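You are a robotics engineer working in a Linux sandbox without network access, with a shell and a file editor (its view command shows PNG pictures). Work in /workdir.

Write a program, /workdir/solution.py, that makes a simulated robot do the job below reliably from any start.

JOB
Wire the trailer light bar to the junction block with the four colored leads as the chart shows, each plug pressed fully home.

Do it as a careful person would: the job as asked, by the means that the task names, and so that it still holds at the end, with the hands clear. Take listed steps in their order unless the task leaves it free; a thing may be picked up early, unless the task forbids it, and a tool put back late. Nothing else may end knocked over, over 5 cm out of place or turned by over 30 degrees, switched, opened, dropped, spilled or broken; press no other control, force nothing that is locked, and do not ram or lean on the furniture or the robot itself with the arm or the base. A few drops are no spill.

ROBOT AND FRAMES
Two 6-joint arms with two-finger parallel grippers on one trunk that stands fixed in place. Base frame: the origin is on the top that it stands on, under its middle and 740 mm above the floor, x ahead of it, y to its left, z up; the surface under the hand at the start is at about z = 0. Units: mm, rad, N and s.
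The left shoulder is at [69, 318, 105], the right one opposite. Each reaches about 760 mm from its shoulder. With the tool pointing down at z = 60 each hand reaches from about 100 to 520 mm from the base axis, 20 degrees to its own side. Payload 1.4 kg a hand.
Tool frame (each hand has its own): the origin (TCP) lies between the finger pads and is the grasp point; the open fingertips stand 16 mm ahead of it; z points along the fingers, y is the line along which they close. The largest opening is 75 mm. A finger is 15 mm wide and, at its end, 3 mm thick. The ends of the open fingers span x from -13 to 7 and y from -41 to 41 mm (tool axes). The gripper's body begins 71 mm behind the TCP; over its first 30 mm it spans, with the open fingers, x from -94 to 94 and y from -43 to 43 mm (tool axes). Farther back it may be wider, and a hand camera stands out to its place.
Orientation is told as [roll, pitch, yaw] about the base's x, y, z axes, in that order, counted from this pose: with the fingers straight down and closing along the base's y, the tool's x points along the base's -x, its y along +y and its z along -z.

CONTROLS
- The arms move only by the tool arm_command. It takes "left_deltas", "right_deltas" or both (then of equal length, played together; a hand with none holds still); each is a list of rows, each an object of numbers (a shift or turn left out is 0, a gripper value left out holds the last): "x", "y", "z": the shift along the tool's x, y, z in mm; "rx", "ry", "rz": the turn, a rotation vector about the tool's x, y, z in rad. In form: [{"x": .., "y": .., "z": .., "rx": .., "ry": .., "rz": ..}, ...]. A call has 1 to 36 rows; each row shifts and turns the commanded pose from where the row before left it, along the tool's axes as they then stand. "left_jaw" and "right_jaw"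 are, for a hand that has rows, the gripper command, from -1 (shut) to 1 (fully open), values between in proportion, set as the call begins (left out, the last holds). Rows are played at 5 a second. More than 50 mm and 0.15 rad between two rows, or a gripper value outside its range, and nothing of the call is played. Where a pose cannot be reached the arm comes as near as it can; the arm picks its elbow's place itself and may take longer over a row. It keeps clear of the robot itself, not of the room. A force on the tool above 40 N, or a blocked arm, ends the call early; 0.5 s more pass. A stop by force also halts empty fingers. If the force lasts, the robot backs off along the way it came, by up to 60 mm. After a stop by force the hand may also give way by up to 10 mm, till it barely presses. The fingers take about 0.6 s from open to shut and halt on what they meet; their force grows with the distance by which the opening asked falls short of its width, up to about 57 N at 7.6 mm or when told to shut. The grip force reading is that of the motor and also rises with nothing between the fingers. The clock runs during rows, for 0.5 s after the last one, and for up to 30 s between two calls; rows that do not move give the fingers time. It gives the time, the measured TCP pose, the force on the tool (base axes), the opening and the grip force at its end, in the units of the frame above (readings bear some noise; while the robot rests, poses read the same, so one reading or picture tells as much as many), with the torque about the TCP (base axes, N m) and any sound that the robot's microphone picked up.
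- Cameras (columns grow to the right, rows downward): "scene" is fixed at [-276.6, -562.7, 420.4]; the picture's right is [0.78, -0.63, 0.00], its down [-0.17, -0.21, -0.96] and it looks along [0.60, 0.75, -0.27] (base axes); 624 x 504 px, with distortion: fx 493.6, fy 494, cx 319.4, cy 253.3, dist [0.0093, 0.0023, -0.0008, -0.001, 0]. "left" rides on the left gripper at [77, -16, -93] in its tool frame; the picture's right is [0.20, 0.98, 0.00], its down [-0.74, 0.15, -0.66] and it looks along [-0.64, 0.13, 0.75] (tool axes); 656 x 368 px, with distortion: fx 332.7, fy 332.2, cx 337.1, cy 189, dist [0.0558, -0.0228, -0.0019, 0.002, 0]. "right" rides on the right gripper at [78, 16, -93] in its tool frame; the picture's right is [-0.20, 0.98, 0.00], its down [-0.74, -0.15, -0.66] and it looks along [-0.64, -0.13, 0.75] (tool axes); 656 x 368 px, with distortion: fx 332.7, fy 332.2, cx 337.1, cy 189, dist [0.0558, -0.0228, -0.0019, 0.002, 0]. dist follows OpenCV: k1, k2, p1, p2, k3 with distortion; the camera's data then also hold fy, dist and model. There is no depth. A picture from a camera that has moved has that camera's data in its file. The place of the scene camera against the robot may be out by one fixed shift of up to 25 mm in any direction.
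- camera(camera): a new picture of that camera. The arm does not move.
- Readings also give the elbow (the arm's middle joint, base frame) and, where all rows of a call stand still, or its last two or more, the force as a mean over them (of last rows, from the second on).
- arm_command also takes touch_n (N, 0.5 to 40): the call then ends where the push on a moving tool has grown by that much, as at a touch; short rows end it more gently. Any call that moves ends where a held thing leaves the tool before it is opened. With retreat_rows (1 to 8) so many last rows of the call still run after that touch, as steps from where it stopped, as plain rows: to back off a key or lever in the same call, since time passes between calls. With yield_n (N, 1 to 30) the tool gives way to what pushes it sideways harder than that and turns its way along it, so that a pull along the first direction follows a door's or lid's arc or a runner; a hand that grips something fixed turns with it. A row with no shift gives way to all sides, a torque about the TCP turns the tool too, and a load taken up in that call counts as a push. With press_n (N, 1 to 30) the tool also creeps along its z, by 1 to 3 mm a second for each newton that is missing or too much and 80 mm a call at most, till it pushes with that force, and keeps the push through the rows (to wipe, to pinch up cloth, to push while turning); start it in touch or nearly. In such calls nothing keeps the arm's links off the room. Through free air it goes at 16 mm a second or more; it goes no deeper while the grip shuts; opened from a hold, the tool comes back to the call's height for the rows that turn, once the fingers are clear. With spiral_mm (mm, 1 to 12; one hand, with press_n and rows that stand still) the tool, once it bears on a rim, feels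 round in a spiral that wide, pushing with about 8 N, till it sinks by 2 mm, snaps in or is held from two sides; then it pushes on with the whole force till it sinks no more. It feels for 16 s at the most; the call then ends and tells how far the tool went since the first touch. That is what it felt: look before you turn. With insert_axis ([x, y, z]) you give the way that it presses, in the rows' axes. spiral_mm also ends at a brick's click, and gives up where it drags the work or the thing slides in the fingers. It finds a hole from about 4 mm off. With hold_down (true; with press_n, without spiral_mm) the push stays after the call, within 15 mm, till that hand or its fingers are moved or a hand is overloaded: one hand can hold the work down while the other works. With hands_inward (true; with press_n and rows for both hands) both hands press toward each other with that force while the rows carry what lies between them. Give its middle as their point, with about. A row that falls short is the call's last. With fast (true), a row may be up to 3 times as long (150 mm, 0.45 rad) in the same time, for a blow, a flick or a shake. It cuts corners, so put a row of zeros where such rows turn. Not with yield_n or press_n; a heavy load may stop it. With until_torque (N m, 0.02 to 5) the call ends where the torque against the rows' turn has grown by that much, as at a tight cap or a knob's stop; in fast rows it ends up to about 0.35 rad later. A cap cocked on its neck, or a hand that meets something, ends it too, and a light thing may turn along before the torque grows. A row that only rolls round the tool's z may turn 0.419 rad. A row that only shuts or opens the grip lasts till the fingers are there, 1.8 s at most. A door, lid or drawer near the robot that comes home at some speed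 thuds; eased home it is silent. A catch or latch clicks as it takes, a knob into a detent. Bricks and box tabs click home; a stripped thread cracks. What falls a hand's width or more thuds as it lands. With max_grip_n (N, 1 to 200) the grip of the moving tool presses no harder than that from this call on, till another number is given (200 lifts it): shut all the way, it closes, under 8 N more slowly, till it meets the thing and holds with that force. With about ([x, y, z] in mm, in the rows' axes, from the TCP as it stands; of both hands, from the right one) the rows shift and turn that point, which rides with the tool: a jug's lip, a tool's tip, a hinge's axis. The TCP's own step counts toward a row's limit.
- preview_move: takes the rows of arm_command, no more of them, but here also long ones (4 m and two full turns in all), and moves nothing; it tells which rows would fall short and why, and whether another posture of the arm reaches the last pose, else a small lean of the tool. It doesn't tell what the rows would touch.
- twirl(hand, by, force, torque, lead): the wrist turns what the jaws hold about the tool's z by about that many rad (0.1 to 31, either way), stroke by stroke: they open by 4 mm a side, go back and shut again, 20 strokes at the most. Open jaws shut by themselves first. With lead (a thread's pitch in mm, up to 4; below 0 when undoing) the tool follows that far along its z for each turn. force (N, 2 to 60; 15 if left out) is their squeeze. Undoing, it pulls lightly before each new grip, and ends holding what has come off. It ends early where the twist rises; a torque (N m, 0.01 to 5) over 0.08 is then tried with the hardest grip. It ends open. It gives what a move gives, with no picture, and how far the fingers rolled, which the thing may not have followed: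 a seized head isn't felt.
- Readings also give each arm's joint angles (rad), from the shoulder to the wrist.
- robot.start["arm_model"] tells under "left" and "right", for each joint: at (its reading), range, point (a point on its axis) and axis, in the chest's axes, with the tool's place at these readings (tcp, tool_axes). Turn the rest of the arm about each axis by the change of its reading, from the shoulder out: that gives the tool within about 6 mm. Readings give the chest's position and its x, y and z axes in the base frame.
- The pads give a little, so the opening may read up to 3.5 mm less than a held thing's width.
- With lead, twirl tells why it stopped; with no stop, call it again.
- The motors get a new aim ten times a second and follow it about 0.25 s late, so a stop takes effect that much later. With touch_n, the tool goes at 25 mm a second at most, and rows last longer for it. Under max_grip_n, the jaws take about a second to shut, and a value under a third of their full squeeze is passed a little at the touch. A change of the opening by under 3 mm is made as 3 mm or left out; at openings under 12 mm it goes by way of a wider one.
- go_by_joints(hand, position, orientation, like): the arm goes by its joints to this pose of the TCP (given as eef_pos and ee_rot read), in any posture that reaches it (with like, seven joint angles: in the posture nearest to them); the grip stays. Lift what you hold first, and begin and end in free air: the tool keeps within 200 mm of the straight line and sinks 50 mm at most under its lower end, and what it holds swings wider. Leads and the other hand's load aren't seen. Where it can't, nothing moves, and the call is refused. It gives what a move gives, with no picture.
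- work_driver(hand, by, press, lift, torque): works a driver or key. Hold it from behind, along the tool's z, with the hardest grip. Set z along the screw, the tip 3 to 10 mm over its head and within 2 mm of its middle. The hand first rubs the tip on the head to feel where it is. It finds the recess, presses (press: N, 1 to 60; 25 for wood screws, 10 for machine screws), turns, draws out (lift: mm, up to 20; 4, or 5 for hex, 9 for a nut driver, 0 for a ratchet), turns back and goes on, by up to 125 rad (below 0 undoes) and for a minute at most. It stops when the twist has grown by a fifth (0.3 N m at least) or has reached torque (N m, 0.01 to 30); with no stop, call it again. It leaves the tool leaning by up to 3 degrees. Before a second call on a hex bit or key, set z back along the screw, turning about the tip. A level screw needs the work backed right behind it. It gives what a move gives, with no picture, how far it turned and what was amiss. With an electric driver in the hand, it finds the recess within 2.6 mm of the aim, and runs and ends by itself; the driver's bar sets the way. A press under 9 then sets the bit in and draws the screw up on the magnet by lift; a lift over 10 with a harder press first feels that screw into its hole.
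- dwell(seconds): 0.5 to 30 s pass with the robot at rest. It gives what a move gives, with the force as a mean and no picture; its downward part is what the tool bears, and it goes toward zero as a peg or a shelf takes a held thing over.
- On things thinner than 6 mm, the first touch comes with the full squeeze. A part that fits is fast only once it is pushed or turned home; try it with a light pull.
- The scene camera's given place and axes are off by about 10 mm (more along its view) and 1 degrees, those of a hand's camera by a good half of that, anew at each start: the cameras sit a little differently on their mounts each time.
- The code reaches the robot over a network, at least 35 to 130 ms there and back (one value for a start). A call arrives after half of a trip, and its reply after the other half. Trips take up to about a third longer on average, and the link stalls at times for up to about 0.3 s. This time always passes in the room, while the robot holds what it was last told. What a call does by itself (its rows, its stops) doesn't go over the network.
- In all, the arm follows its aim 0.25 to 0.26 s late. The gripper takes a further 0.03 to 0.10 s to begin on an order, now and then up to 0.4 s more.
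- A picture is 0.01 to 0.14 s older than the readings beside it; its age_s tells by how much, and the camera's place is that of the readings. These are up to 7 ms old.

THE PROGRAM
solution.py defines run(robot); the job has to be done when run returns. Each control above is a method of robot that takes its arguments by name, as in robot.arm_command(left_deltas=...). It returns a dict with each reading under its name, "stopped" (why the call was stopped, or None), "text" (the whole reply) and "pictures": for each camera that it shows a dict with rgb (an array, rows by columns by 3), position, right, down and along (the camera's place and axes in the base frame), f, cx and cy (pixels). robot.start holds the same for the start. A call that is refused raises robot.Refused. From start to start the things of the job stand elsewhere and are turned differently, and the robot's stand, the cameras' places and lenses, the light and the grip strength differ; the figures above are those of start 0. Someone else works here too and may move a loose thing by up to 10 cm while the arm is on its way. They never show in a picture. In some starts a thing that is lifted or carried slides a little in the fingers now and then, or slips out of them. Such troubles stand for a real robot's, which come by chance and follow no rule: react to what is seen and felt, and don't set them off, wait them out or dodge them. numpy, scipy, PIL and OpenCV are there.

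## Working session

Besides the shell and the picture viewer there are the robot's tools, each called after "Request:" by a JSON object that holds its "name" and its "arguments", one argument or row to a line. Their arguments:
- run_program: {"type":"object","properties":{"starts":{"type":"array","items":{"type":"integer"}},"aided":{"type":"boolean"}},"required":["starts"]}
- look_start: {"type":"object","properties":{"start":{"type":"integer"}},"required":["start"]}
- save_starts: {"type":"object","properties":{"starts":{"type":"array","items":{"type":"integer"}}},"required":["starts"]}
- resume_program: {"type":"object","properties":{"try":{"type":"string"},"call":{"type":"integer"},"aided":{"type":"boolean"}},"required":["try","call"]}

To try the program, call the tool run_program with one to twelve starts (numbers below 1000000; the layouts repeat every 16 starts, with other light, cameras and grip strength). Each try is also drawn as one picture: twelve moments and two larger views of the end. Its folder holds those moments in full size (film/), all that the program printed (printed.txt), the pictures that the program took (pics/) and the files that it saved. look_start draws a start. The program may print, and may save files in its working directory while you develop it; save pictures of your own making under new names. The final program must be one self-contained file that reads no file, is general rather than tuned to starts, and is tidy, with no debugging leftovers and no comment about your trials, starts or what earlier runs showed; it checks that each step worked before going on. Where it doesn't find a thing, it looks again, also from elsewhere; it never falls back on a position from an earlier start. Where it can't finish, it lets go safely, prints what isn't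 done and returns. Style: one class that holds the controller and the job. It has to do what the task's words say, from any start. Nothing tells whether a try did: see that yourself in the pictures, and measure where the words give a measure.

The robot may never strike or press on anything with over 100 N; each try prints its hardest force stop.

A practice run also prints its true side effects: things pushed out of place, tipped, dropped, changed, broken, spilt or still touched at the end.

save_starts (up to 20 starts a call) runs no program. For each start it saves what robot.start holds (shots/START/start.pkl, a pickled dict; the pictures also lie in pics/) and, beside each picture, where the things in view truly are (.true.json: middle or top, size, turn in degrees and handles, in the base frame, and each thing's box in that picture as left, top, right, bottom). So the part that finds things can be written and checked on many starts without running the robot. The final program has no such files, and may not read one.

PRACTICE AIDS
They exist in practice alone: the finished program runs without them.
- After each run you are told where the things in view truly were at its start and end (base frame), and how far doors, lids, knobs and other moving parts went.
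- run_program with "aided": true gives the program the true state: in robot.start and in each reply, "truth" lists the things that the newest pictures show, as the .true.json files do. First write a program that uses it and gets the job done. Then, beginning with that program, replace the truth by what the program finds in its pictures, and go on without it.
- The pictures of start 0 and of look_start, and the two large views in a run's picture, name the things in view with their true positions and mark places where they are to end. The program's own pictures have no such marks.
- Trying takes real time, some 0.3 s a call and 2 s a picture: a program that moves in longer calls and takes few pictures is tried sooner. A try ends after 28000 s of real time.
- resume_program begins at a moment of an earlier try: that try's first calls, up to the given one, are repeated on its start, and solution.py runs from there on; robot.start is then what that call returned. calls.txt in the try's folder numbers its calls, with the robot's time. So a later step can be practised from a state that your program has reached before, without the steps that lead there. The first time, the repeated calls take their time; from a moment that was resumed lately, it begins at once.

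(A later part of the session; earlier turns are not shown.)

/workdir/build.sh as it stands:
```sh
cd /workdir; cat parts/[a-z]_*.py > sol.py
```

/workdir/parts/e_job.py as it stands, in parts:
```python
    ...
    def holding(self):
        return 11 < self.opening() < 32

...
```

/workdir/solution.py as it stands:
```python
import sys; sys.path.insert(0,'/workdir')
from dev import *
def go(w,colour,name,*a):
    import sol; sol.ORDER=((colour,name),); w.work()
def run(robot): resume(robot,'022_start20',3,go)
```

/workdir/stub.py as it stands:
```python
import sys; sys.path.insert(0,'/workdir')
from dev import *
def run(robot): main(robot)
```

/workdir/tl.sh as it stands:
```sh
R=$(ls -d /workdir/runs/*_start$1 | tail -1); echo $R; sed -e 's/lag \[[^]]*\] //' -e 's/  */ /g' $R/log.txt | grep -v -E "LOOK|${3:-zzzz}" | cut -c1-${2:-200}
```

Request:
{"name": "resume_program", "arguments": {
  "try": "022_start20",
  "call": 49,
  "aided": true
}}

```text
start 20: the program ran to its end; ended at 188 s after 56 calls; force stops 0; side effects: none; picture: runs/029_start20/film.png
truly, at the start (base frame, mm): white lamp lead middle [166.0, 38.0, 3.0]; white bullet plug middle [141.0, 168.0, 7.0], turned 164.0 degrees; white bullet plug middle [183.0, 169.0, 7.0], turned 33.0 degrees; brown lamp lead middle [249.0, 545.0, 3.0]; brown bullet plug middle [173.0, 441.0, 7.0], turned 173.0 degrees; brown bullet plug middle [207.0, 416.0, 7.0], turned 135.0 degrees; yellow lamp lead middle [309.0, 556.0, 4.0]; yellow bullet plug middle [292.0, 423.0, 7.0], turned -1.0 degrees; yellow bullet plug middle [335.0, 427.0, 7.0], turned 5.0 degrees; green lamp lead middle [313.0, -14.0, 3.0]; green bullet plug middle [290.0, 113.0, 7.0], turned 121.0 degrees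; green bullet plug middle [332.0, 119.0, 7.0], turned 70.0 degrees
truly, at the end (base frame, mm): white lamp lead middle [166.0, 38.0, 3.0]; white bullet plug middle [141.0, 168.0, 7.0], turned 164.0 degrees; white bullet plug middle [183.0, 169.0, 7.0], turned 33.0 degrees; brown lamp lead middle [248.0, 546.0, 3.0]; brown bullet plug middle [173.0, 441.0, 7.0], turned 167.0 degrees; brown bullet plug middle [207.0, 416.0, 7.0], turned 119.0 degrees; yellow lamp lead middle [319.0, 358.0, 138.0]; yellow bullet plug middle [416.0, 420.0, 54.0], turned -114.0 degrees; yellow bullet plug middle [258.0, 247.0, 54.0], turned -60.0 degrees; green lamp lead middle [313.0, -14.0, 3.0]; green bullet plug middle [290.0, 113.0, 7.0], turned 121.0 degrees; green bullet plug middle [332.0, 119.0, 7.0], turned 70.0 degrees; light bar chart middle [573.0, 323.0, 133.0], turned -92.0 degrees
```

```bash
cd /workdir; sh tl.sh 20 190 | head -90
```

```text
/workdir/runs/029_start20
SNAP 0 call 49 connect ['yellow', '3']
 . 14 travel<view_of t 91.8 p [324.9 466.3 189.3] F [-0.3, -0.1, -0.4] o 25.0 0.0 
PICK yellow [ 81. 156. 7.] 263 cost 5.25 angle 116 lean 7
 . 19 travel<approach t 101.7 p [325.6 429.1 78.9] F [-0.1, 0.1, 1.2] o 40.1 0.1 
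 find 1 yellow [] truth [([156, 151, 54], 1), ([80, 153, 11], 77)]
 confirm 1 [337. 427. 10.] [343. 426. 10.] 0.58
 . 3 travel<approach t 104.0 p [324.8 429.7 48.8] F [0.7, 1.1, 1.8] o 40.1 0.0 
 find 2 yellow [] truth [([156, 151, 54], 1), ([80, 153, 11], 77)]
 confirm 2 [338. 426. 10.] [343. 428. 10.] 0.46
GRASP q 3 cost 6.1 tilt -0.45 lean -0.12 off [-6.8 1.8 7. ]
 . 1 pick<pick t 105.5 p [325.9 429.8 42.4] F [0.6, -0.2, 2.0] o 40.1 0.0 
 . 3 pick<pick t 106.7 p [326.6 429.9 26.1] F [-0.5, 0.3, 1.0] o 40.1 0.1 
 . 1 grip<pick t 109.3 p [326.4 429.7 25.6] F [0.0, 1.6, 2.1] o 30.5 12.9 
 . 4 pick<pick t 110.8 p [332.1 454.6 63.1] F [-1.1, -2.1, 0.0] o 30.5 12.8 
SNAP 1 call 59 lay_down ['yellow']
 . 5 travel<carry t 112.5 p [278.3 449.3 52.7] F [0.6, -0.4, 0.8] o 30.5 12.4 
 . 5 lay_down<lay_down t 114.1 p [286.4 410.5 28.9] F [1.1, 1.0, 0.1] o 30.5 13.4 
 . 1 unload<let_go t 114.9 p [286.4 410.3 28.5] F [-1.2, -1.4, -1.0] o 30.5 13.0 
 . 1 grip<let_go t 116.3 p [286.4 410.5 28.6] F [-0.2, -1.0, -0.1] o 39.6 0.1 
LAID yellow [ 40. 140. 9.] 280
SNAP 2 call 63 connect ['yellow', '3']
 . 16 travel<view_of t 122.6 p [270.2 388.1 190.6] F [1.2, -0.7, 1.1] o 24.5 0.0 
PICK yellow [ 45. 140. 7.] 241 cost 1.0 angle 90 lean 0
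 . 20 travel<approach t 132.8 p [304.8 417.2 70.4] F [0.5, -0.2, 1.3] o 24.5 0.0 
 find 4 yellow [(0.88, [46, 142, 7], 243)] truth [([156, 151, 54], 1), ([43, 139, 10], 81)]
 . 1 travel<approach t 134.7 p [304. 419.9 41.5] F [-0.7, -0.6, -0.2] o 24.5 0.0 
 find 5 yellow [(0.9, [46, 143, 7], 244)] truth [([156, 151, 54], 1), ([43, 139, 10], 81)]
GRASP q 0 cost 1.0 tilt 0.0 lean 0.0 off [ 2.9 5.8 -2. ]
 . 1 pick<pick t 136.4 p [304.8 419.8 35.3] F [-0.6, -0.2, 0.0] o 24.5 0.0 
 . 4 pick<pick t 137.8 p [305.5 421.1 19. ] F [1.8, 0.5, 4.8] o 24.5 0.0 
 . 1 grip<close_on t 140.2 p [304. 422. 19.] F [1.1, 0.5, 5.1] o 15.4 11.3 
 . 1 grip<close_on t 141.2 p [306.7 420.8 19.2] F [1.3, 1.2, 4.1] o 25.2 0.1 
 . 3 close_on<close_on t 142.4 p [307.2 421.3 24.2] F [-1.4, -1.8, -1.4] o 25.2 0.1 
 . 1 grip<close_on t 145.1 p [307.5 421.3 25.3] F [-0.2, 0.0, 0.0] o 13.4 11.2 
 . 7 push<close_on t 147.1 p [306.9 424.5 19.5] F [-0.5, 0.5, 15.1] o 13.2 10.7 
 . 2 unload<close_on t 148.1 p [307.4 423.7 21.3] F [-0.4, -0.8, -0.8] o 13.2 10.7 
 . 1 grip<close_on t 149.5 p [307.7 424.1 21.2] F [-1.4, -0.4, -0.1] o 13.2 11.1 
SQUARED 7 13.2
 . 4 pick<pick t 150.9 p [317.4 443.7 53.2] F [-2.4, -1.0, -1.0] o 13.2 10.5 
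 HOLD 6 [32.3 -0.1 11.1] 91 edge 0.45 c [10.8 -0.1 11.4] tilt 91 truth [12.7 0.5 11.1] 91
SNAP 3 call 81 stand_up ['yellow']
 PIVOT [-34. 93. 0.] slant 62
 . 4 travel<carry t 152.7 p [288.7 425. 78.4] F [2.4, 2.0, 1.0] o 13.2 10.6 
 . 4 travel<carry t 154.1 p [246.4 408.6 79.6] F [1.6, 0.9, 0.1] o 13.2 11.0 
 . 4 travel<carry t 155.5 p [221.4 404.5 40.4] F [0.0, 0.1, 1.9] o 13.2 10.6 
 . 1 stand_up<stand_up t 157.3 p [218.7 396.1 33.9] F [0.3, -0.5, 0.5] o 13.7 6.0 
 . 18 stand_up<stand_up t 162.1 p [220. 376.6 41.5] F [-0.6, 3.2, 6.5] o 13.9 5.1 
 . 1 grip<stand_up t 163.5 p [220.1 376.7 41.5] F [-0.5, 3.8, 8.8] o 13.0 58.1 
 . 1 unload<stand_up t 164.3 p [220.4 377. 41.8] F [-0.2, 0.8, 0.8] o 13.0 58.3 
 . 4 stand_up<stand_up t 165.7 p [221.3 396.6 79.4] F [0.8, 0.3, -2.0] o 13.0 58.4 
 HOLD 7 [ 1. -0.1 37.6] 23 edge 0.62 c [-7.5 -0.1 17.9] tilt 23 truth [-6. 0.9 17.3] 24
 GAP 0 True
SNAP 4 call 90 insert ['yellow', '3']
INSERT yellow 3
 . 5 travel<insert t 167.7 p [227.6 384.7 161.7] F [-1.3, -0.4, -0.5] o 13.0 58.4 
 . 5 travel<insert t 169.3 p [247. 322.4 165.5] F [2.0, 1.0, 0.8] o 13.0 57.7 
 . 5 travel<insert t 170.9 p [245. 256.3 164.7] F [0.9, 0.0, 2.6] o 13.0 57.9 
 . 4 travel<insert t 172.3 p [242.6 242. 96.5] F [1.3, -1.4, 1.7] o 13.0 57.6 
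 HOLD 8 [ 0.8 -0.1 37.7] 23 edge 0.6 c [-7.6 -0.1 18. ] tilt 0 truth [-5.5 1.7 18.1] 1
 RING (array([ 1.5, -0.4, 0. ]), 32)
 . 5 probe<probe t 174.2 p [248.1 234.5 84.1] F [0.4, 0.6, 1.3] o 13.0 58.5 
 . 4 probe<probe t 175.7 p [248.5 235.8 80.1] F [0.2, -1.0, 6.6] o 13.0 58.3 
 PROBE h -0.5 off -0.3 -0.6 F 6.6
 . 2 rise<insert t 176.7 p [247.3 236.3 86.6] F [-0.4, 0.6, -1.3] o 13.0 58.3 
 . 3 probe<probe t 177.9 p [245.1 241.8 85.1] F [0.6, -1.2, 0.5] o 13.0 57.7 
 . 6 probe<probe t 179.7 p [244.6 241. 77.2] F [-2.3, 0.8, 6.5] o 13.0 58.1 
 PROBE h -3.3 off 0.7 0.1 F 6.5
 . 8 push<press t 181.9 p [241. 241.3 67.7] F [1.5, 1.7, 16.9] o 13.0 58.2 ['heard: snap']
 . 3 push<press t 183.1 p [238.9 242.4 65.5] F [-0.3, -0.2, 23.2] o 13.0 58.6 
 . 3 unload<press t 184.3 p [243.9 240.5 70.4] F [-1.4, 2.9, 1.7] o 13.0 58.6 
 PRESS True heard: snap depth -10.1
 . 1 grip<insert t 185.5 p [243. 240.9 68.2] F [0.2, 0.7, -0.4] o 25.0 0.0 
 . 8 rise<insert t 187.7 p [244.3 241.4 116.3] F [0.3, -0.5, -1.8] o 25.0 0.0 
DONE yellow 3 az 210 t 187.7
real time 174 calls 81 band [4.778 6.592 9.096 7.985 9.01 4.9 ]
```

```bash
cd /workdir; sed -i 's/return 11 < self.opening() < 32/return 11 < self.opening() < 35/' parts/e_job.py; sh build.sh; cp stub.py solution.py; cp -r parts tmp/parts_030
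```

```text
(no output)
```

Request:
{"name": "run_program", "arguments": {
  "starts": [24,25,26,27,28,29,30,31],
  "aided": true
}}

```text
start 24: the program ran to its end; ended at 759 s after 425 calls; force stops 0; side effects: none; picture: runs/030_start24/film.png
truly, at the start (base frame, mm): white lamp lead middle [188.0, 39.0, 4.0]; white bullet plug middle [115.0, 152.0, 7.0], turned 55.0 degrees; white bullet plug middle [155.0, 165.0, 7.0], turned 42.0 degrees; brown lamp lead middle [226.0, 568.0, 3.0]; brown bullet plug middle [171.0, 448.0, 7.0], turned 135.0 degrees; brown bullet plug middle [211.0, 436.0, 7.0], turned 27.0 degrees; yellow lamp lead middle [321.0, 575.0, 3.0]; yellow bullet plug middle [268.0, 461.0, 7.0], turned 53.0 degrees; yellow bullet plug middle [305.0, 440.0, 7.0], turned 96.0 degrees; green lamp lead middle [255.0, 24.0, 3.0]; green bullet plug middle [292.0, 152.0, 7.0], turned 40.0 degrees; green bullet plug middle [329.0, 134.0, 7.0], turned 144.0 degrees
truly, at the end (base frame, mm): white lamp lead middle [327.0, 212.0, 110.0]; white bullet plug middle [416.0, 220.0, 54.0], turned -51.0 degrees; white bullet plug middle [258.0, 339.0, 54.0], turned -125.0 degrees; brown lamp lead middle [368.0, 343.0, 66.0]; brown bullet plug middle [258.0, 293.0, 55.0], turned 128.0 degrees; brown bullet plug middle [416.0, 320.0, 54.0], turned -39.0 degrees; yellow lamp lead middle [297.0, 384.0, 59.0]; yellow bullet plug middle [258.0, 247.0, 54.0], turned -150.0 degrees; yellow bullet plug middle [416.0, 420.0, 54.0], turned -114.0 degrees; green lamp lead middle [311.0, 159.0, 117.0]; green bullet plug middle [258.0, 201.0, 54.0], turned -65.0 degrees; green bullet plug middle [416.0, 120.0, 54.0], turned -66.0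 degrees

start 25: the program ran to its end; ended at 1982 s after 767 calls; force stops 0; side effects: none; picture: runs/030_start25/film.png
truly, at the start (base frame, mm): white lamp lead middle [168.0, -25.0, 5.0]; white bullet plug middle [95.0, 92.0, 7.0], turned -163.0 degrees; white bullet plug middle [134.0, 95.0, 7.0], turned -137.0 degrees; brown lamp lead middle [224.0, 547.0, 3.0]; brown bullet plug middle [186.0, 417.0, 7.0], turned 73.0 degrees; brown bullet plug middle [214.0, 420.0, 7.0], turned -138.0 degrees; yellow lamp lead middle [271.0, 528.0, 3.0]; yellow bullet plug middle [290.0, 391.0, 7.0], turned -173.0 degrees; yellow bullet plug middle [327.0, 416.0, 7.0], turned -169.0 degrees; green lamp lead middle [193.0, -48.0, 3.0]; green bullet plug middle [218.0, 86.0, 7.0], turned 130.0 degrees; light bar chart middle [586.0, 347.0, 133.0], turned -92.0 degrees
truly, at the end (base frame, mm): white lamp lead middle [337.0, 179.0, 102.0]; white bullet plug middle [416.0, 170.0, 55.0], turned -141.0 degrees; white bullet plug middle [258.0, 289.0, 54.0], turned -143.0 degrees; brown lamp lead middle [237.0, 299.0, 42.0]; brown bullet plug middle [118.0, 347.0, 7.0], turned 61.0 degrees; brown bullet plug middle [116.0, 305.0, 11.0], turned 153.0 degrees; yellow lamp lead middle [323.0, 304.0, 77.0]; yellow bullet plug middle [416.0, 370.0, 54.0], turned -115.0 degrees; yellow bullet plug middle [258.0, 197.0, 55.0], turned -159.0 degrees; green lamp lead middle [334.0, 109.0, 130.0]; green bullet plug middle [416.0, 70.0, 54.0], turned -67.0 degrees; green bullet plug middle [258.0, 151.0, 54.0], turned -150.0 degrees; light bar chart middle [586.0, 347.0, 133.0], turned -92.0 degrees
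Not done: the brown plug is not in socket 2.
Not done: the brown plug is not in socket TAIL.

start 26: the program ran to its end; ended at 1220 s after 687 calls; force stops 1, the hardest at 40 N; side effects: none; picture: runs/030_start26/film.png
truly, at the start (base frame, mm): white lamp lead middle [71.0, -76.0, 3.0]; white bullet plug middle [136.0, 40.0, 7.0], turned 123.0 degrees; white bullet plug middle [169.0, 13.0, 7.0], turned -8.0 degrees; brown lamp lead middle [196.0, 535.0, 3.0]; brown bullet plug middle [151.0, 410.0, 7.0], turned 140.0 degrees; brown bullet plug middle [192.0, 402.0, 7.0], turned 32.0 degrees; yellow lamp lead middle [325.0, 502.0, 3.0]; yellow bullet plug middle [297.0, 393.0, 7.0], turned -15.0 degrees; yellow bullet plug middle [331.0, 369.0, 7.0], turned 120.0 degrees; green lamp lead middle [311.0, -78.0, 3.0]; green bullet plug middle [284.0, 52.0, 7.0], turned 165.0 degrees; green bullet plug middle [326.0, 54.0, 7.0], turned 34.0 degrees; light bar chart middle [554.0, 221.0, 133.0], turned -89.0 degrees
truly, at the end (base frame, mm): white lamp lead middle [352.0, 153.0, 91.0]; white bullet plug middle [416.0, 170.0, 54.0], turned -56.0 degrees; white bullet plug middle [259.0, 288.0, 55.0], turned -145.0 degrees; brown lamp lead middle [366.0, 200.0, 67.0]; brown bullet plug middle [258.0, 243.0, 54.0], turned -145.0 degrees; brown bullet plug middle [416.0, 270.0, 54.0], turned 144.0 degrees; yellow lamp lead middle [311.0, 327.0, 92.0]; yellow bullet plug middle [416.0, 370.0, 54.0], turned -116.0 degrees; yellow bullet plug middle [258.0, 197.0, 54.0], turned -145.0 degrees; green lamp lead middle [336.0, 56.0, 84.0]; green bullet plug middle [258.0, 151.0, 54.0], turned -75.0 degrees; green bullet plug middle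 [416.0, 71.0, 55.0], turned -67.0 degrees; light bar chart middle [554.0, 221.0, 133.0], turned -89.0 degrees

start 27: the program ran to its end; ended at 765 s after 434 calls; force stops 0; side effects: none; picture: runs/030_start27/film.png
truly, at the start (base frame, mm): white lamp lead middle [133.0, -25.0, 3.0]; brown lamp lead middle [167.0, 485.0, 3.0]; brown bullet plug middle [117.0, 362.0, 7.0], turned -79.0 degrees; brown bullet plug middle [158.0, 352.0, 7.0], turned 40.0 degrees; yellow lamp lead middle [245.0, 547.0, 3.0]; yellow bullet plug middle [258.0, 414.0, 7.0], turned 71.0 degrees; yellow bullet plug middle [298.0, 426.0, 7.0], turned -168.0 degrees; green lamp lead middle [311.0, -58.0, 3.0]; green bullet plug middle [295.0, 58.0, 7.0], turned 173.0 degrees; green bullet plug middle [333.0, 75.0, 7.0], turned 31.0 degrees
truly, at the end (base frame, mm): white lamp lead middle [355.0, 206.0, 99.0]; white bullet plug middle [416.0, 220.0, 54.0], turned -50.0 degrees; white bullet plug middle [259.0, 338.0, 55.0], turned -129.0 degrees; brown lamp lead middle [351.0, 370.0, 66.0]; brown bullet plug middle [416.0, 320.0, 54.0], turned 142.0 degrees; brown bullet plug middle [258.0, 293.0, 54.0], turned -139.0 degrees; yellow lamp lead middle [306.0, 385.0, 61.0]; yellow bullet plug middle [258.0, 247.0, 54.0], turned -149.0 degrees; yellow bullet plug middle [416.0, 420.0, 54.0], turned -113.0 degrees; green lamp lead middle [328.0, 166.0, 104.0]; green bullet plug middle [416.0, 120.0, 54.0], turned -65.0 degrees; green bullet plug middle [258.0, 201.0, 54.0], turned -64.0 degrees

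start 28: the program ran to its end; ended at 1689 s after 877 calls; force stops 1, the hardest at 40 N; side effects: none; picture: runs/030_start28/film.png
truly, at the start (base frame, mm): white lamp lead middle [188.0, 25.0, 3.0]; white bullet plug middle [125.0, 141.0, 7.0], turned -179.0 degrees; white bullet plug middle [165.0, 155.0, 7.0], turned 50.0 degrees; brown lamp lead middle [207.0, 509.0, 3.0]; brown bullet plug middle [136.0, 397.0, 7.0], turned 127.0 degrees; brown bullet plug middle [174.0, 380.0, 7.0], turned 19.0 degrees; yellow lamp lead middle [293.0, 541.0, 3.0]; yellow bullet plug middle [275.0, 410.0, 7.0], turned 128.0 degrees; yellow bullet plug middle [317.0, 411.0, 7.0], turned 155.0 degrees; green lamp lead middle [304.0, -65.0, 3.0]; green bullet plug middle [285.0, 64.0, 7.0], turned 115.0 degrees; green bullet plug middle [327.0, 68.0, 7.0], turned 73.0 degrees
truly, at the end (base frame, mm): white lamp lead middle [375.0, 128.0, 60.0]; white bullet plug middle [416.0, 220.0, 55.0], turned -51.0 degrees; white bullet plug middle [217.0, 155.0, 8.0], turned -138.0 degrees; brown lamp lead middle [392.0, 316.0, 75.0]; brown bullet plug middle [415.0, 320.0, 55.0], turned -135.0 degrees; brown bullet plug middle [258.0, 293.0, 54.0], turned -145.0 degrees; yellow lamp lead middle [312.0, 382.0, 51.0]; yellow bullet plug middle [258.0, 247.0, 54.0], turned -154.0 degrees; yellow bullet plug middle [416.0, 420.0, 54.0], turned -113.0 degrees; green lamp lead middle [317.0, 99.0, 64.0]; green bullet plug middle [416.0, 120.0, 54.0], turned -71.0 degrees; green bullet plug middle [258.0, 201.0, 54.0], turned -64.0 degrees
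Not done: the white plug is not in socket 1.

start 29: the program ran to its end; ended at 1130 s after 633 calls; force stops 0; side effects: none; picture: runs/030_start29/film.png
truly, at the start (base frame, mm): white lamp lead middle [150.0, -72.0, 3.0]; white bullet plug middle [182.0, 56.0, 7.0], turned 139.0 degrees; white bullet plug middle [221.0, 40.0, 7.0], turned 8.0 degrees; brown lamp lead middle [161.0, 597.0, 3.0]; brown bullet plug middle [210.0, 474.0, 7.0], turned 55.0 degrees; yellow lamp lead middle [308.0, 584.0, 3.0]; yellow bullet plug middle [290.0, 458.0, 7.0], turned 85.0 degrees; yellow bullet plug middle [332.0, 451.0, 7.0], turned 130.0 degrees; green lamp lead middle [321.0, -13.0, 3.0]; green bullet plug middle [297.0, 106.0, 7.0], turned 160.0 degrees; green bullet plug middle [336.0, 122.0, 7.0], turned 59.0 degrees
truly, at the end (base frame, mm): white lamp lead middle [361.0, 213.0, 85.0]; white bullet plug middle [416.0, 220.0, 54.0], turned -51.0 degrees; white bullet plug middle [258.0, 339.0, 54.0], turned -40.0 degrees; brown lamp lead middle [347.0, 357.0, 67.0]; brown bullet plug middle [258.0, 293.0, 54.0], turned -139.0 degrees; brown bullet plug middle [416.0, 320.0, 54.0], turned -128.0 degrees; yellow lamp lead middle [344.0, 353.0, 75.0]; yellow bullet plug middle [416.0, 420.0, 54.0], turned -113.0 degrees; yellow bullet plug middle [258.0, 247.0, 54.0], turned -149.0 degrees; green lamp lead middle [309.0, 99.0, 46.0]; green bullet plug middle [258.0, 201.0, 54.0], turned -59.0 degrees; green bullet plug middle [416.0, 120.0, 54.0], turned -70.0 degrees

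start 30: the program ran to its end; ended at 663 s after 380 calls; force stops 1, the hardest at 40 N; side effects: none; picture: runs/030_start30/film.png
truly, at the start (base frame, mm): white lamp lead middle [131.0, -27.0, 3.0]; white bullet plug middle [128.0, 105.0, 7.0], turned 154.0 degrees; white bullet plug middle [170.0, 100.0, 7.0], turned 23.0 degrees; brown lamp lead middle [80.0, 524.0, 3.0]; brown bullet plug middle [140.0, 406.0, 7.0], turned -173.0 degrees; brown bullet plug middle [174.0, 430.0, 7.0], turned 79.0 degrees; yellow lamp lead middle [255.0, 521.0, 3.0]; yellow bullet plug middle [259.0, 389.0, 7.0], turned 138.0 degrees; yellow bullet plug middle [301.0, 397.0, 7.0], turned 165.0 degrees; green lamp lead middle [298.0, -58.0, 3.0]; green bullet plug middle [230.0, 56.0, 7.0], turned -176.0 degrees; green bullet plug middle [269.0, 71.0, 7.0], turned 53.0 degrees; light bar chart middle [592.0, 188.0, 133.0], turned -91.0 degrees
truly, at the end (base frame, mm): white lamp lead middle [354.0, 153.0, 102.0]; white bullet plug middle [259.0, 288.0, 55.0], turned -51.0 degrees; white bullet plug middle [416.0, 170.0, 54.0], turned -54.0 degrees; brown lamp lead middle [364.0, 308.0, 78.0]; brown bullet plug middle [258.0, 243.0, 54.0], turned -158.0 degrees; brown bullet plug middle [416.0, 270.0, 54.0], turned -34.0 degrees; yellow lamp lead middle [310.0, 320.0, 61.0]; yellow bullet plug middle [258.0, 197.0, 54.0], turned 117.0 degrees; yellow bullet plug middle [416.0, 370.0, 54.0], turned -108.0 degrees; green lamp lead middle [333.0, 106.0, 125.0]; green bullet plug middle [416.0, 70.0, 54.0], turned -66.0 degrees; green bullet plug middle [258.0, 151.0, 54.0], turned -159.0 degrees; light bar chart middle [592.0, 188.0, 133.0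], turned -91.0 degrees

start 31: the program ran to its end; ended at 626 s after 367 calls; force stops 0; side effects: none; picture: runs/030_start31/film.png
truly, at the start (base frame, mm): white lamp lead middle [174.0, 0.0, 3.0]; white bullet plug middle [86.0, 99.0, 7.0], turned -165.0 degrees; white bullet plug middle [121.0, 122.0, 7.0], turned 64.0 degrees; brown lamp lead middle [116.0, 546.0, 3.0]; brown bullet plug middle [65.0, 424.0, 7.0], turned 137.0 degrees; yellow lamp lead middle [330.0, 602.0, 3.0]; yellow bullet plug middle [252.0, 495.0, 7.0], turned 100.0 degrees; yellow bullet plug middle [289.0, 476.0, 7.0], turned 127.0 degrees; green lamp lead middle [301.0, -68.0, 3.0]; green bullet plug middle [296.0, 64.0, 7.0], turned 155.0 degrees; green bullet plug middle [337.0, 59.0, 7.0], turned 24.0 degrees
truly, at the end (base frame, mm): white lamp lead middle [331.0, 210.0, 93.0]; white bullet plug middle [416.0, 220.0, 55.0], turned -51.0 degrees; white bullet plug middle [258.0, 339.0, 54.0], turned -125.0 degrees; brown lamp lead middle [391.0, 317.0, 94.0]; brown bullet plug middle [417.0, 319.0, 56.0], turned 141.0 degrees; brown bullet plug middle [258.0, 293.0, 54.0], turned -140.0 degrees; yellow lamp lead middle [320.0, 378.0, 61.0]; yellow bullet plug middle [258.0, 247.0, 54.0], turned 121.0 degrees; yellow bullet plug middle [416.0, 420.0, 55.0], turned -114.0 degrees; green lamp lead middle [309.0, 147.0, 89.0]; green bullet plug middle [416.0, 120.0, 55.0], turned -66.0 degrees; green bullet plug middle [258.0, 201.0, 54.0], turned -65.0 degrees
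```

```bash
cd /workdir; python sm.py 24 25 26 27 | cut -c1-190
```

```text
== 030_start24
#0 yellow LEFT: v7 pick(44,173 242d a90) piv OK
#3 yellow 3: v13 pick(41,136 232d a90) piv OK
#6 brown 2: v19 pick(-89,181 254d a61) piv OK
#9 brown TAIL: v25 pick(-61,102 184d a90) q1 laid[-100 140 9] 180
#11 brown TAIL: v29 pick(-94,140 177d a61) !in the fingers is not brown laid[-140 160 9] 160
#13 brown TAIL: v33 pick(-121,156 167d a70) [stop:left] !slipped out
#15 brown TAIL: v37 pick(-49,119 242d a61) sq13>13.6 piv OK
#18 green RIGHT: v43 pick(71,-138 64d a61) piv OK
#21 green 4: v49 pick(39,-101 111d a79) sq7>13.9 piv OK
#24 white GROUND: v55 pick(-143,-117 116d a61) piv OK
#27 white 1: v61 pick(-43,-107 162d a70) !the hand did not get down to the white plug
#28 white 1: v64 pick(-44,-108 163d a90) q3 laid[-100 -120 9] 160
#30 white 1: v67 pick(-91,-121 166d a61) sq13>13.6 piv OK
#33 :
RESULT 8 8 1:w54/0 2:b55/1 3:y54/1 4:g54/0 GROUND:w54/0 LEFT:y54/1 RIGHT:g54/1 TAIL:b54/1 t 752.9
real time 1580 calls 340 band [ 7.061  8.509 10.827  7.935  9.88  10.755]
== 030_start25
#0 yellow LEFT: v7 pick(30,173 281d a61) piv OK
#3 yellow 3: v13 pick(79,88 82d a116) q3 laid[ 40 140 9] 280
#5 yellow 3: v16 pick(41,134 251d a61) piv OK
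#8 brown 2: v22 pick(-112,124 165d a61) !was missed
#9 brown 2: v25 pick(-144,130 168d a79) [reach] !the arm was stopped on its way
#10 brown 2: v26 pick(-144,130 167d a70) [reach] !the arm was stopped on its way
   x 1
#12 brown 2: v28 pick(-144,129 167d a70) [reach] !the arm was stopped on its way
#13 brown 2: v29 pick(-144,130 168d a79) [reach] !the arm was stopped on its way
#14 brown 2: v30 pick(-144,130 167d a70) [reach] !the arm was stopped on its way
#15 brown 2: v31 pick(-144,130 167d a79) [reach] !the arm was stopped on its way
#16 brown 2: v32 pick(-144,130 167d a70) [reach] !the arm was stopped on its way
#17 brown 2: v33 pick(-144,130 168d a79) [reach] !the arm was stopped on its way
#18 brown 2: v34 pick(-144,130 167d a70) [reach] !the arm was stopped on its way
#19 brown 2: v35 pick(-144,130 167d a79) [reach] !the arm was stopped on its way
   x 1
#21 brown 2: v37 pick(-144,130 167d a70) [reach] !the arm was stopped on its way
#22 brown 2: v38 pick(-144,130 167d a61) [reach] !the arm was stopped on its way
#23 brown 2: [reach] [reach] v47 pick(123,313,59 320d a61) !is not where it was
#24 green RIGHT: v49 pick(-42,-137 67d a61) piv OK
#27 green 4: v58 pick(75,-84 100d a116) q1 laid[ 40 -140 9] 80
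#29 green 4: v61 pick(34,-141 91d a70) piv !in the fingers is not green laid[-100 -100 9] 160
#33 green 4: v67 pick(-95,-105 148d a61) piv OK
#36 white GROUND: v73 pick(-137,-186 171d a90) q3 laid[-100 -140 9] 160
#38 white GROUND: v76 pick(-96,-138 158d a61) sq7>0.0 !was missed
#39 white GROUND: v79 pick(-91,-114 143d a79) piv OK
#42 white 1: v85 pick(-32,-111 150d a70) sq7>13.4 piv OK
#45 :
RESULT 6 6 1:w54/0 3:y55/1 4:g54/0 GROUND:w55/2 LEFT:y54/0 RIGHT:g54/0 t 1122.3
#46 brown 2: v95 pick(-144,130 167d a79) [reach] !the arm was stopped on its way
#47 brown 2: v96 pick(-144,130 167d a70) [reach] !the arm was stopped on its way
#48 brown 2: v97 pick(-144,130 167d a79) [reach] !the arm was stopped on its way
#49 brown 2: v98 pick(-144,130 168d a79) [reach] !the arm was stopped on its way
   x 1
#51 brown 2: v100 pick(-144,129 167d a70) [reach] !the arm was stopped on its way
#52 brown 2: v101 pick(-143,130 167d a61) !is out of reach
#53 brown 2: [reach] v103 pick(-142,128 164d a79) [reach] !the arm was stopped on its way
#54 brown 2: v104 pick(-144,130 167d a70) [reach] !the arm was stopped on its way
#55 brown 2: v105 pick(-144,130 167d a70) !is out of reach
#56 brown 2: [reach] v107 pick(-142,128 164d a79) [reach] !the arm was stopped on its way
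#57 brown 2: v108 pick(-144,130 167d a79) [reach] !the arm was stopped on its way
   x 1
#59 brown 2: v110 pick(-144,130 168d a79) [reach] !the arm was stopped on its way
#60 brown 2: v111 pick(-143,130 167d a79) [reach] !the arm was stopped on its way
#61 brown 2: v112 pick(-144,130 167d a79) [reach] !the arm was stopped on its way
#62 :
RESULT 6 6 1:w54/0 3:y55/1 4:g54/0 GROUND:w55/2 LEFT:y54/0 RIGHT:g54/0 t 1551.8
#63 brown 2: v117 pick(-144,129 167d a70) [reach] !the arm was stopped on its way
#64 brown 2: v118 pick(-144,130 167d a79) [reach] !the arm was stopped on its way
#65 brown 2: v119 pick(-144,130 168d a79) [reach] !the arm was stopped on its way
#66 brown 2: v120 pick(-143,130 167d a79) [reach] !the arm was stopped on its way
#67 brown 2: v121 pick(-143,129 167d a79) [reach] !the arm was stopped on its way
#68 brown 2: v122 pick(-143,130 167d a79) [reach] !the arm was stopped on its way
#69 brown 2: v123 pick(-143,130 167d a61) !is out of reach
#70 brown 2: [reach] [reach] [reach] v125 pick(-144,129 167d a79) [reach] !the arm was stopped on its way
#71 brown 2: v126 pick(-144,130 167d a70) [reach] !the arm was stopped on its way
#72 brown 2: v127 pick(-144,130 167d a79) [reach] !the arm was stopped on its way
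#73 brown 2: v128 pick(-144,130 167d a61) [reach] [reach] [reach] !the hand did not get down to the brown plug
#74 brown 2: [reach] v131 pick(-142,128 164d a79) [reach] !the arm was stopped on its way
#75 brown 2: v132 pick(-144,130 168d a79) [reach] !the arm was stopped on its way
#76 brown 2: v133 pick(-144,130 168d a61) !is out of reach
#77 brown 2: [reach] v135 pick(-142,128 164d a79) [reach] !the arm was stopped on its way
#78 brown 2: v136 pick(-144,130 168d a79) [reach] !the arm was stopped on its way
#79 :
RESULT 6 0  t 1977.9
real time 2397 calls 491 band [5.221 7.776 7.991 7.177 8.202 6.511]
== 030_start26
#0 yellow LEFT: v7 pick(38,176 235d a90) piv OK
#3 yellow 3: v13 pick(45,140 216d a90) sq7>0.0 !was missed
#4 yellow 3: v16 pick(51,110 219d a90) [stop:left] sq7>0.0 !was missed
#5 yellow 3: v19 pick(74,82 236d a116) q3 !slipped out on the way
#7 yellow 3: !none found
#8 brown 2: v30 pick(-111,192 259d a61) piv OK
#11 brown TAIL: v36 pick(-90,126 167d a61) !does not sit well in the fingers laid[-100 60 9] 240
#13 brown TAIL: v40 pick(-105,61 215d a90) piv OK
#16 green RIGHT: v46 pick(67,-168 92d a79) sq7>13.4 piv!0 piv OK
#20 green 4: v53 pick(47,-126 110d a79) sq7>13.2 piv OK
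#23 white GROUND: v59 pick(-128,-183 52d a70) !no clear way for the arm
#24 white GROUND: v60 pick(-127,-184 52d a70) !no clear way for the arm
   x 2
#27 white GROUND: v63 pick(-126,-184 52d a70) !no clear way for the arm
   x 1
#29 white GROUND: v65 pick(-126,-183 52d a70) !no clear way for the arm
   x 1
#31 white GROUND: v67 pick(-127,-184 52d a70) !no clear way for the arm
   x 1
#33 white GROUND: v69 pick(-126,-184 52d a70) !no clear way for the arm
#34 white GROUND: v70 pick(-126,-183 53d a70) !no clear way for the arm
   x 1
#36 white GROUND: v72 pick(-127,-184 52d a70) !no clear way for the arm
   x 2
#39 :
RESULT 5 5 2:b54/1 4:g54/1 LEFT:y54/0 RIGHT:g55/1 TAIL:b54/1 t 648.4
#40 yellow 3: v79 pick(75,94 237d a116) q3 [stop:left] !slipped out on the way
#42 yellow 3: !none found
#43 white GROUND: v90 pick(-125,-185 51d a70) !no clear way for the arm
#44 white GROUND: v91 pick(-124,-185 52d a70) !no clear way for the arm laid[-140 -120 9] 100
#47 white GROUND: v95 pick(-72,-193 71d a61) sq7>13.6 [stop:left] !slipped out
#49 white GROUND: v99 pick(-136,-120 117d a61) !does not sit well in the fingers laid[-100 -60 9] 100
#52 white GROUND: v104 pick(-96,-82 98d a61) !does not sit well in the fingers laid[-100 -20 9] 100
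#55 white GROUND: v109 pick(-94,-43 95d a61) !does not sit well in the fingers laid[ -80 -120 9] 80
#58 white GROUND: v114 pick(-82,-142 84d a61) piv [stop:force] OK
#61 white 1: v120 pick(-32,-116 178d a79) piv OK
#64 :
RESULT 7 7 1:w55/4 2:b54/1 4:g54/0 GROUND:w54/1 LEFT:y54/0 RIGHT:g55/2 TAIL:b54/1 t 1100.9
#65 yellow 3: v130 pick(64,96 223d a90) q1 laid[ -0 160 9] 200
#67 yellow 3: v133 pick(9,160 183d a79) sq7>13.2 piv OK
#70 :
RESULT 8 8 1:w55/4 2:b54/1 3:y54/2 4:g54/0 GROUND:w54/1 LEFT:y54/0 RIGHT:g55/2 TAIL:b54/1 t 1216.0
real time 1968 calls 527 band [4.39  9.625 9.95  8.735 5.025 4.284]
== 030_start27
#0 yellow LEFT: v7 pick(39,160 287d a61) piv OK
#3 yellow 3: v13 pick(38,112 245d a79) sq7>13.6 piv OK
#6 brown 2: v19 pick(-99,84 257d a61) piv OK
#9 brown TAIL: v29 pick(-141,90 202d a61) sq7>13.6 [stop:left] !slipped out
#10 brown TAIL: v32 pick(-126,93 205d a61) sq7>13.6 [stop:left] !slipped out
#12 brown TAIL: v36 pick(-50,110 211d a61) sq7>13.3 piv OK
#15 green RIGHT: v42 pick(36,-215 114d a79) !no clear way for the arm laid[ 20 -160 9] 80
#18 green RIGHT: v46 pick(21,-163 89d a61) sq7>13.9 piv OK
#21 green 4: v52 pick(48,-180 156d a90) q1 laid[ -20 -160 9] 80
#23 green 4: v55 pick(-21,-157 148d a79) sq7>13.3 piv OK
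#26 white GROUND: v61 pick(-116,-164 77d a61) piv OK
#29 white 1: v67 pick(-61,-118 177d a70) !the hand did not get down to the white plug
#30 white 1: v70 pick(-61,-118 177d a90) piv OK
#33 :
RESULT 8 8 1:w55/2 2:b54/1 3:y54/1 4:g54/0 GROUND:w54/1 LEFT:y54/1 RIGHT:g54/1 TAIL:b54/1 t 759.3
real time 1457 calls 347 band [6.053 7.459 7.854 9.329 6.68  3.317]
```

```bash
cd /workdir; python sm.py 28 29 30 31 | cut -c1-190
```

```text
== 030_start28
#0 yellow LEFT: v7 pick(58,145 272d a61) piv OK
#3 yellow 3: v13 pick(27,118 241d a79) sq13>13.8 piv OK
#6 brown 2: v19 pick(-86,114 246d a61) piv OK
#9 brown TAIL: v31 pick(-130,123 196d a61) sq7>13.4 piv OK
#12 green RIGHT: v37 pick(68,-206 95d a61) sq7>13.7 [stop:left] !slipped out
#14 green RIGHT: v41 pick(25,-161 25d a61) piv [stop:force] OK
#17 green 4: v47 pick(1,-132 144d a79) piv OK
#20 white GROUND: v53 pick(-134,-132 108d a61) piv OK
#23 white 1: v59 pick(-52,-106 174d a90) q3 laid[-120 -100 9] 160
#25 white 1: v62 pick(-92,-103 168d a61) piv!0 [stop:left] !slipped out
#28 white 1: v68 pick(82,271 257d a79) q3 !was missed
#29 white 1: v72 pick(81,268 112d a116) q1 !was missed
#30 white 1: v76 pick(82,268 111d a116) q1 !was missed
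#31 white 1: v84 pick(-49,-135 306d a90) sq13>14.5 [stop:left] !slipped out on the way
#33 white 1: v92 pick(-36,-128 313d a90) [stop:left] !slipped out
#35 white 1: v105 pick(100,106,33 74d a61) q2 !the hand did not get down to the white plug
#36 :
RESULT 7 0  t 969.5
#37 white 1: v109 pick(82,270 102d a116) q1 !was missed
#38 white 1: v113 pick(82,267 110d a116) q1 !was missed
#39 white 1: v117 pick(81,268 112d a116) q1 !was missed
#40 white 1: v120 pick(82,272 256d a116) q3 !was missed
#41 white 1: v133 pick(97,147,33 84d a61) !is not where it was
#42 white 1: v135 pick(82,272 109d a116) q1 !was missed
#43 white 1: v148 pick(97,184,33 274d a79) q2 !was missed
#44 white 1: v151 pick(82,274 109d a116) q1 !was missed
#45 :
RESULT 7 7 2:b54/0 3:y54/1 4:g54/1 GROUND:w55/1 LEFT:y54/1 RIGHT:g54/1 TAIL:b55/3 t 1270.9
#46 white 1: v158 pick(82,275 254d a90) !is not where it was
#47 white 1: v170 pick(98,30,33 89d a61) !slipped out
#48 white 1: v183 pick(101,198,59 170d a79) !was missed
#49 white 1: v196 pick(97,148,33 85d a61) !was missed
#50 white 1: v209 pick(94,193,59 280d a90) !was missed
#51 white 1: v222 pick(97,204,59 273d a90) !is not where it was
#52 white 1: v234 pick(105,355,33 188d a90) !no clear way for the arm
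#53 white 1: v245 pick(96,150,33 78d a90) q2 !was missed
#54 :
RESULT 7 7 2:b54/0 3:y54/1 4:g54/1 GROUND:w55/1 LEFT:y54/1 RIGHT:g54/1 TAIL:b55/3 t 1683.3
real time 2544 calls 600 band [ 3.063 10.195 10.71  10.433  7.633  3.598]
== 030_start29
#0 yellow LEFT: v7 pick(73,185 262d a61) sq7>0.0 !was missed
#1 yellow LEFT: v10 pick(29,188 262d a61) piv OK
#4 yellow 3: v16 pick(79,170 262d a116) q3 [stop:left] !slipped out on the way
#6 yellow 3: v20 pick(82,169 268d a116) q3 laid[ 20 160 9] 280
#8 yellow 3: v23 pick(21,155 215d a90) piv OK
#11 brown 2: v29 pick(-92,198 282d a61) piv OK
#14 brown TAIL: v35 pick(-63,100 191d a90) q1 !slipped out on the way
#16 brown TAIL: v38 pick(-63,99 191d a61) q2 laid[-120 140 9] 120
#18 brown TAIL: v43 pick(82,129 272d a116) q3 !was missed
#19 brown TAIL: v46 pick(-121,152 158d a79) sq7>13.6 [stop:left] !slipped out
#21 brown TAIL: v55 pick(-105,126 231d a61) piv OK
#24 green RIGHT: v61 pick(39,-168 113d a79) sq7>13.6 [stop:left] !slipped out
#26 green RIGHT: v65 pick(80,-150 64d a107) q3 laid[ 40 -200 9] 240
#28 green RIGHT: v68 pick(39,-190 69d a61) piv OK
#31 green 4: v74 pick(-31,-116 146d a70) [stop:left] !slipped out
#32 green 4: v79 pick(-5,-117 145d a70) piv OK
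#35 white GROUND: v85 pick(-76,-219 66d a61) sq7>14.0 [stop:left] !slipped out
#36 white GROUND: v88 pick(-91,-224 68d a61) sq7>14.0 piv OK
#39 white 1: v96 pick(72,-184 190d a90) q2 laid[ 20 -220 9] 220
#41 white 1: v99 pick(34,-194 201d a90) [stop:left] !slipped out
#43 white 1: v104 pick(82,269 104d a116) q1 !was missed
#44 white 1: v107 pick(82,272 255d a116) q3 !was missed
#45 white 1: v110 pick(82,271 90d a79) q3 !was missed
#46 white 1: v118 pick(-19,-176 137d a79) piv OK
#49 :
RESULT 8 8 1:w54/1 2:b54/1 3:y54/0 4:g54/0 GROUND:w54/1 LEFT:y54/0 RIGHT:g54/1 TAIL:b54/1 t 1125.0
real time 1954 calls 485 band [10.155  6.636 10.926  9.374  7.811  6.081]
== 030_start30
#0 yellow LEFT: v7 pick(42,179 281d a61) piv OK
#3 yellow 3: v13 pick(37,112 245d a79) [stop:force] sq13>13.6 piv OK
#6 brown 2: v19 pick(-120,188 306d a61) piv OK
#9 brown TAIL: v25 pick(-77,99 184d a61) !the hand did not get down to the brown plug
#10 brown TAIL: v28 pick(-77,99 184d a90) q1 !slipped out on the way
#12 brown TAIL: v31 pick(-73,97 185d a107) q3 laid[-80 160 9] 200
#14 brown TAIL: v34 pick(-73,152 175d a61) piv OK
#17 green RIGHT: v40 pick(-30,-168 112d a79) piv OK
#20 green 4: v46 pick(49,-122 116d a90) piv OK
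#23 white GROUND: v52 pick(-88,-123 81d a61) piv OK
#26 white 1: v58 pick(-79,-117 172d a70) piv OK
#29 :
RESULT 8 8 1:w55/4 2:b54/1 3:y54/0 4:g54/0 GROUND:w54/1 LEFT:y54/1 RIGHT:g54/1 TAIL:b54/1 t 658.8
real time 1243 calls 306 band [ 7.079  8.363 14.581  8.423 10.159 11.005]
== 030_start31
#0 yellow LEFT: v7 pick(30,210 244d a79) piv OK
#3 yellow 3: v13 pick(-104,153 206d a61) sq13>13.5 piv OK
#6 brown 2: v24 pick(-155,151 257d a61) piv OK
#9 brown TAIL: v30 pick(-194,155 171d a70) q2 [reach] laid[-160 200 9] 160
#11 brown TAIL: v33 pick(-152,198 160d a61) piv OK
#14 green RIGHT: v39 pick(36,-209 85d a70) piv OK
#17 green 4: v45 pick(53,-198 133d a79) piv OK
#20 white GROUND: v51 pick(-175,-174 123d a61) piv OK
#23 white 1: v57 pick(-77,-135 181d a61) piv OK
#26 :
RESULT 8 8 1:w54/1 2:b54/0 3:y54/1 4:g54/0 GROUND:w55/1 LEFT:y55/1 RIGHT:g55/1 TAIL:b56/4 t 619.6
real time 1208 calls 293 band [4.83  8.131 9.16  8.478 7.672 8.931]
```

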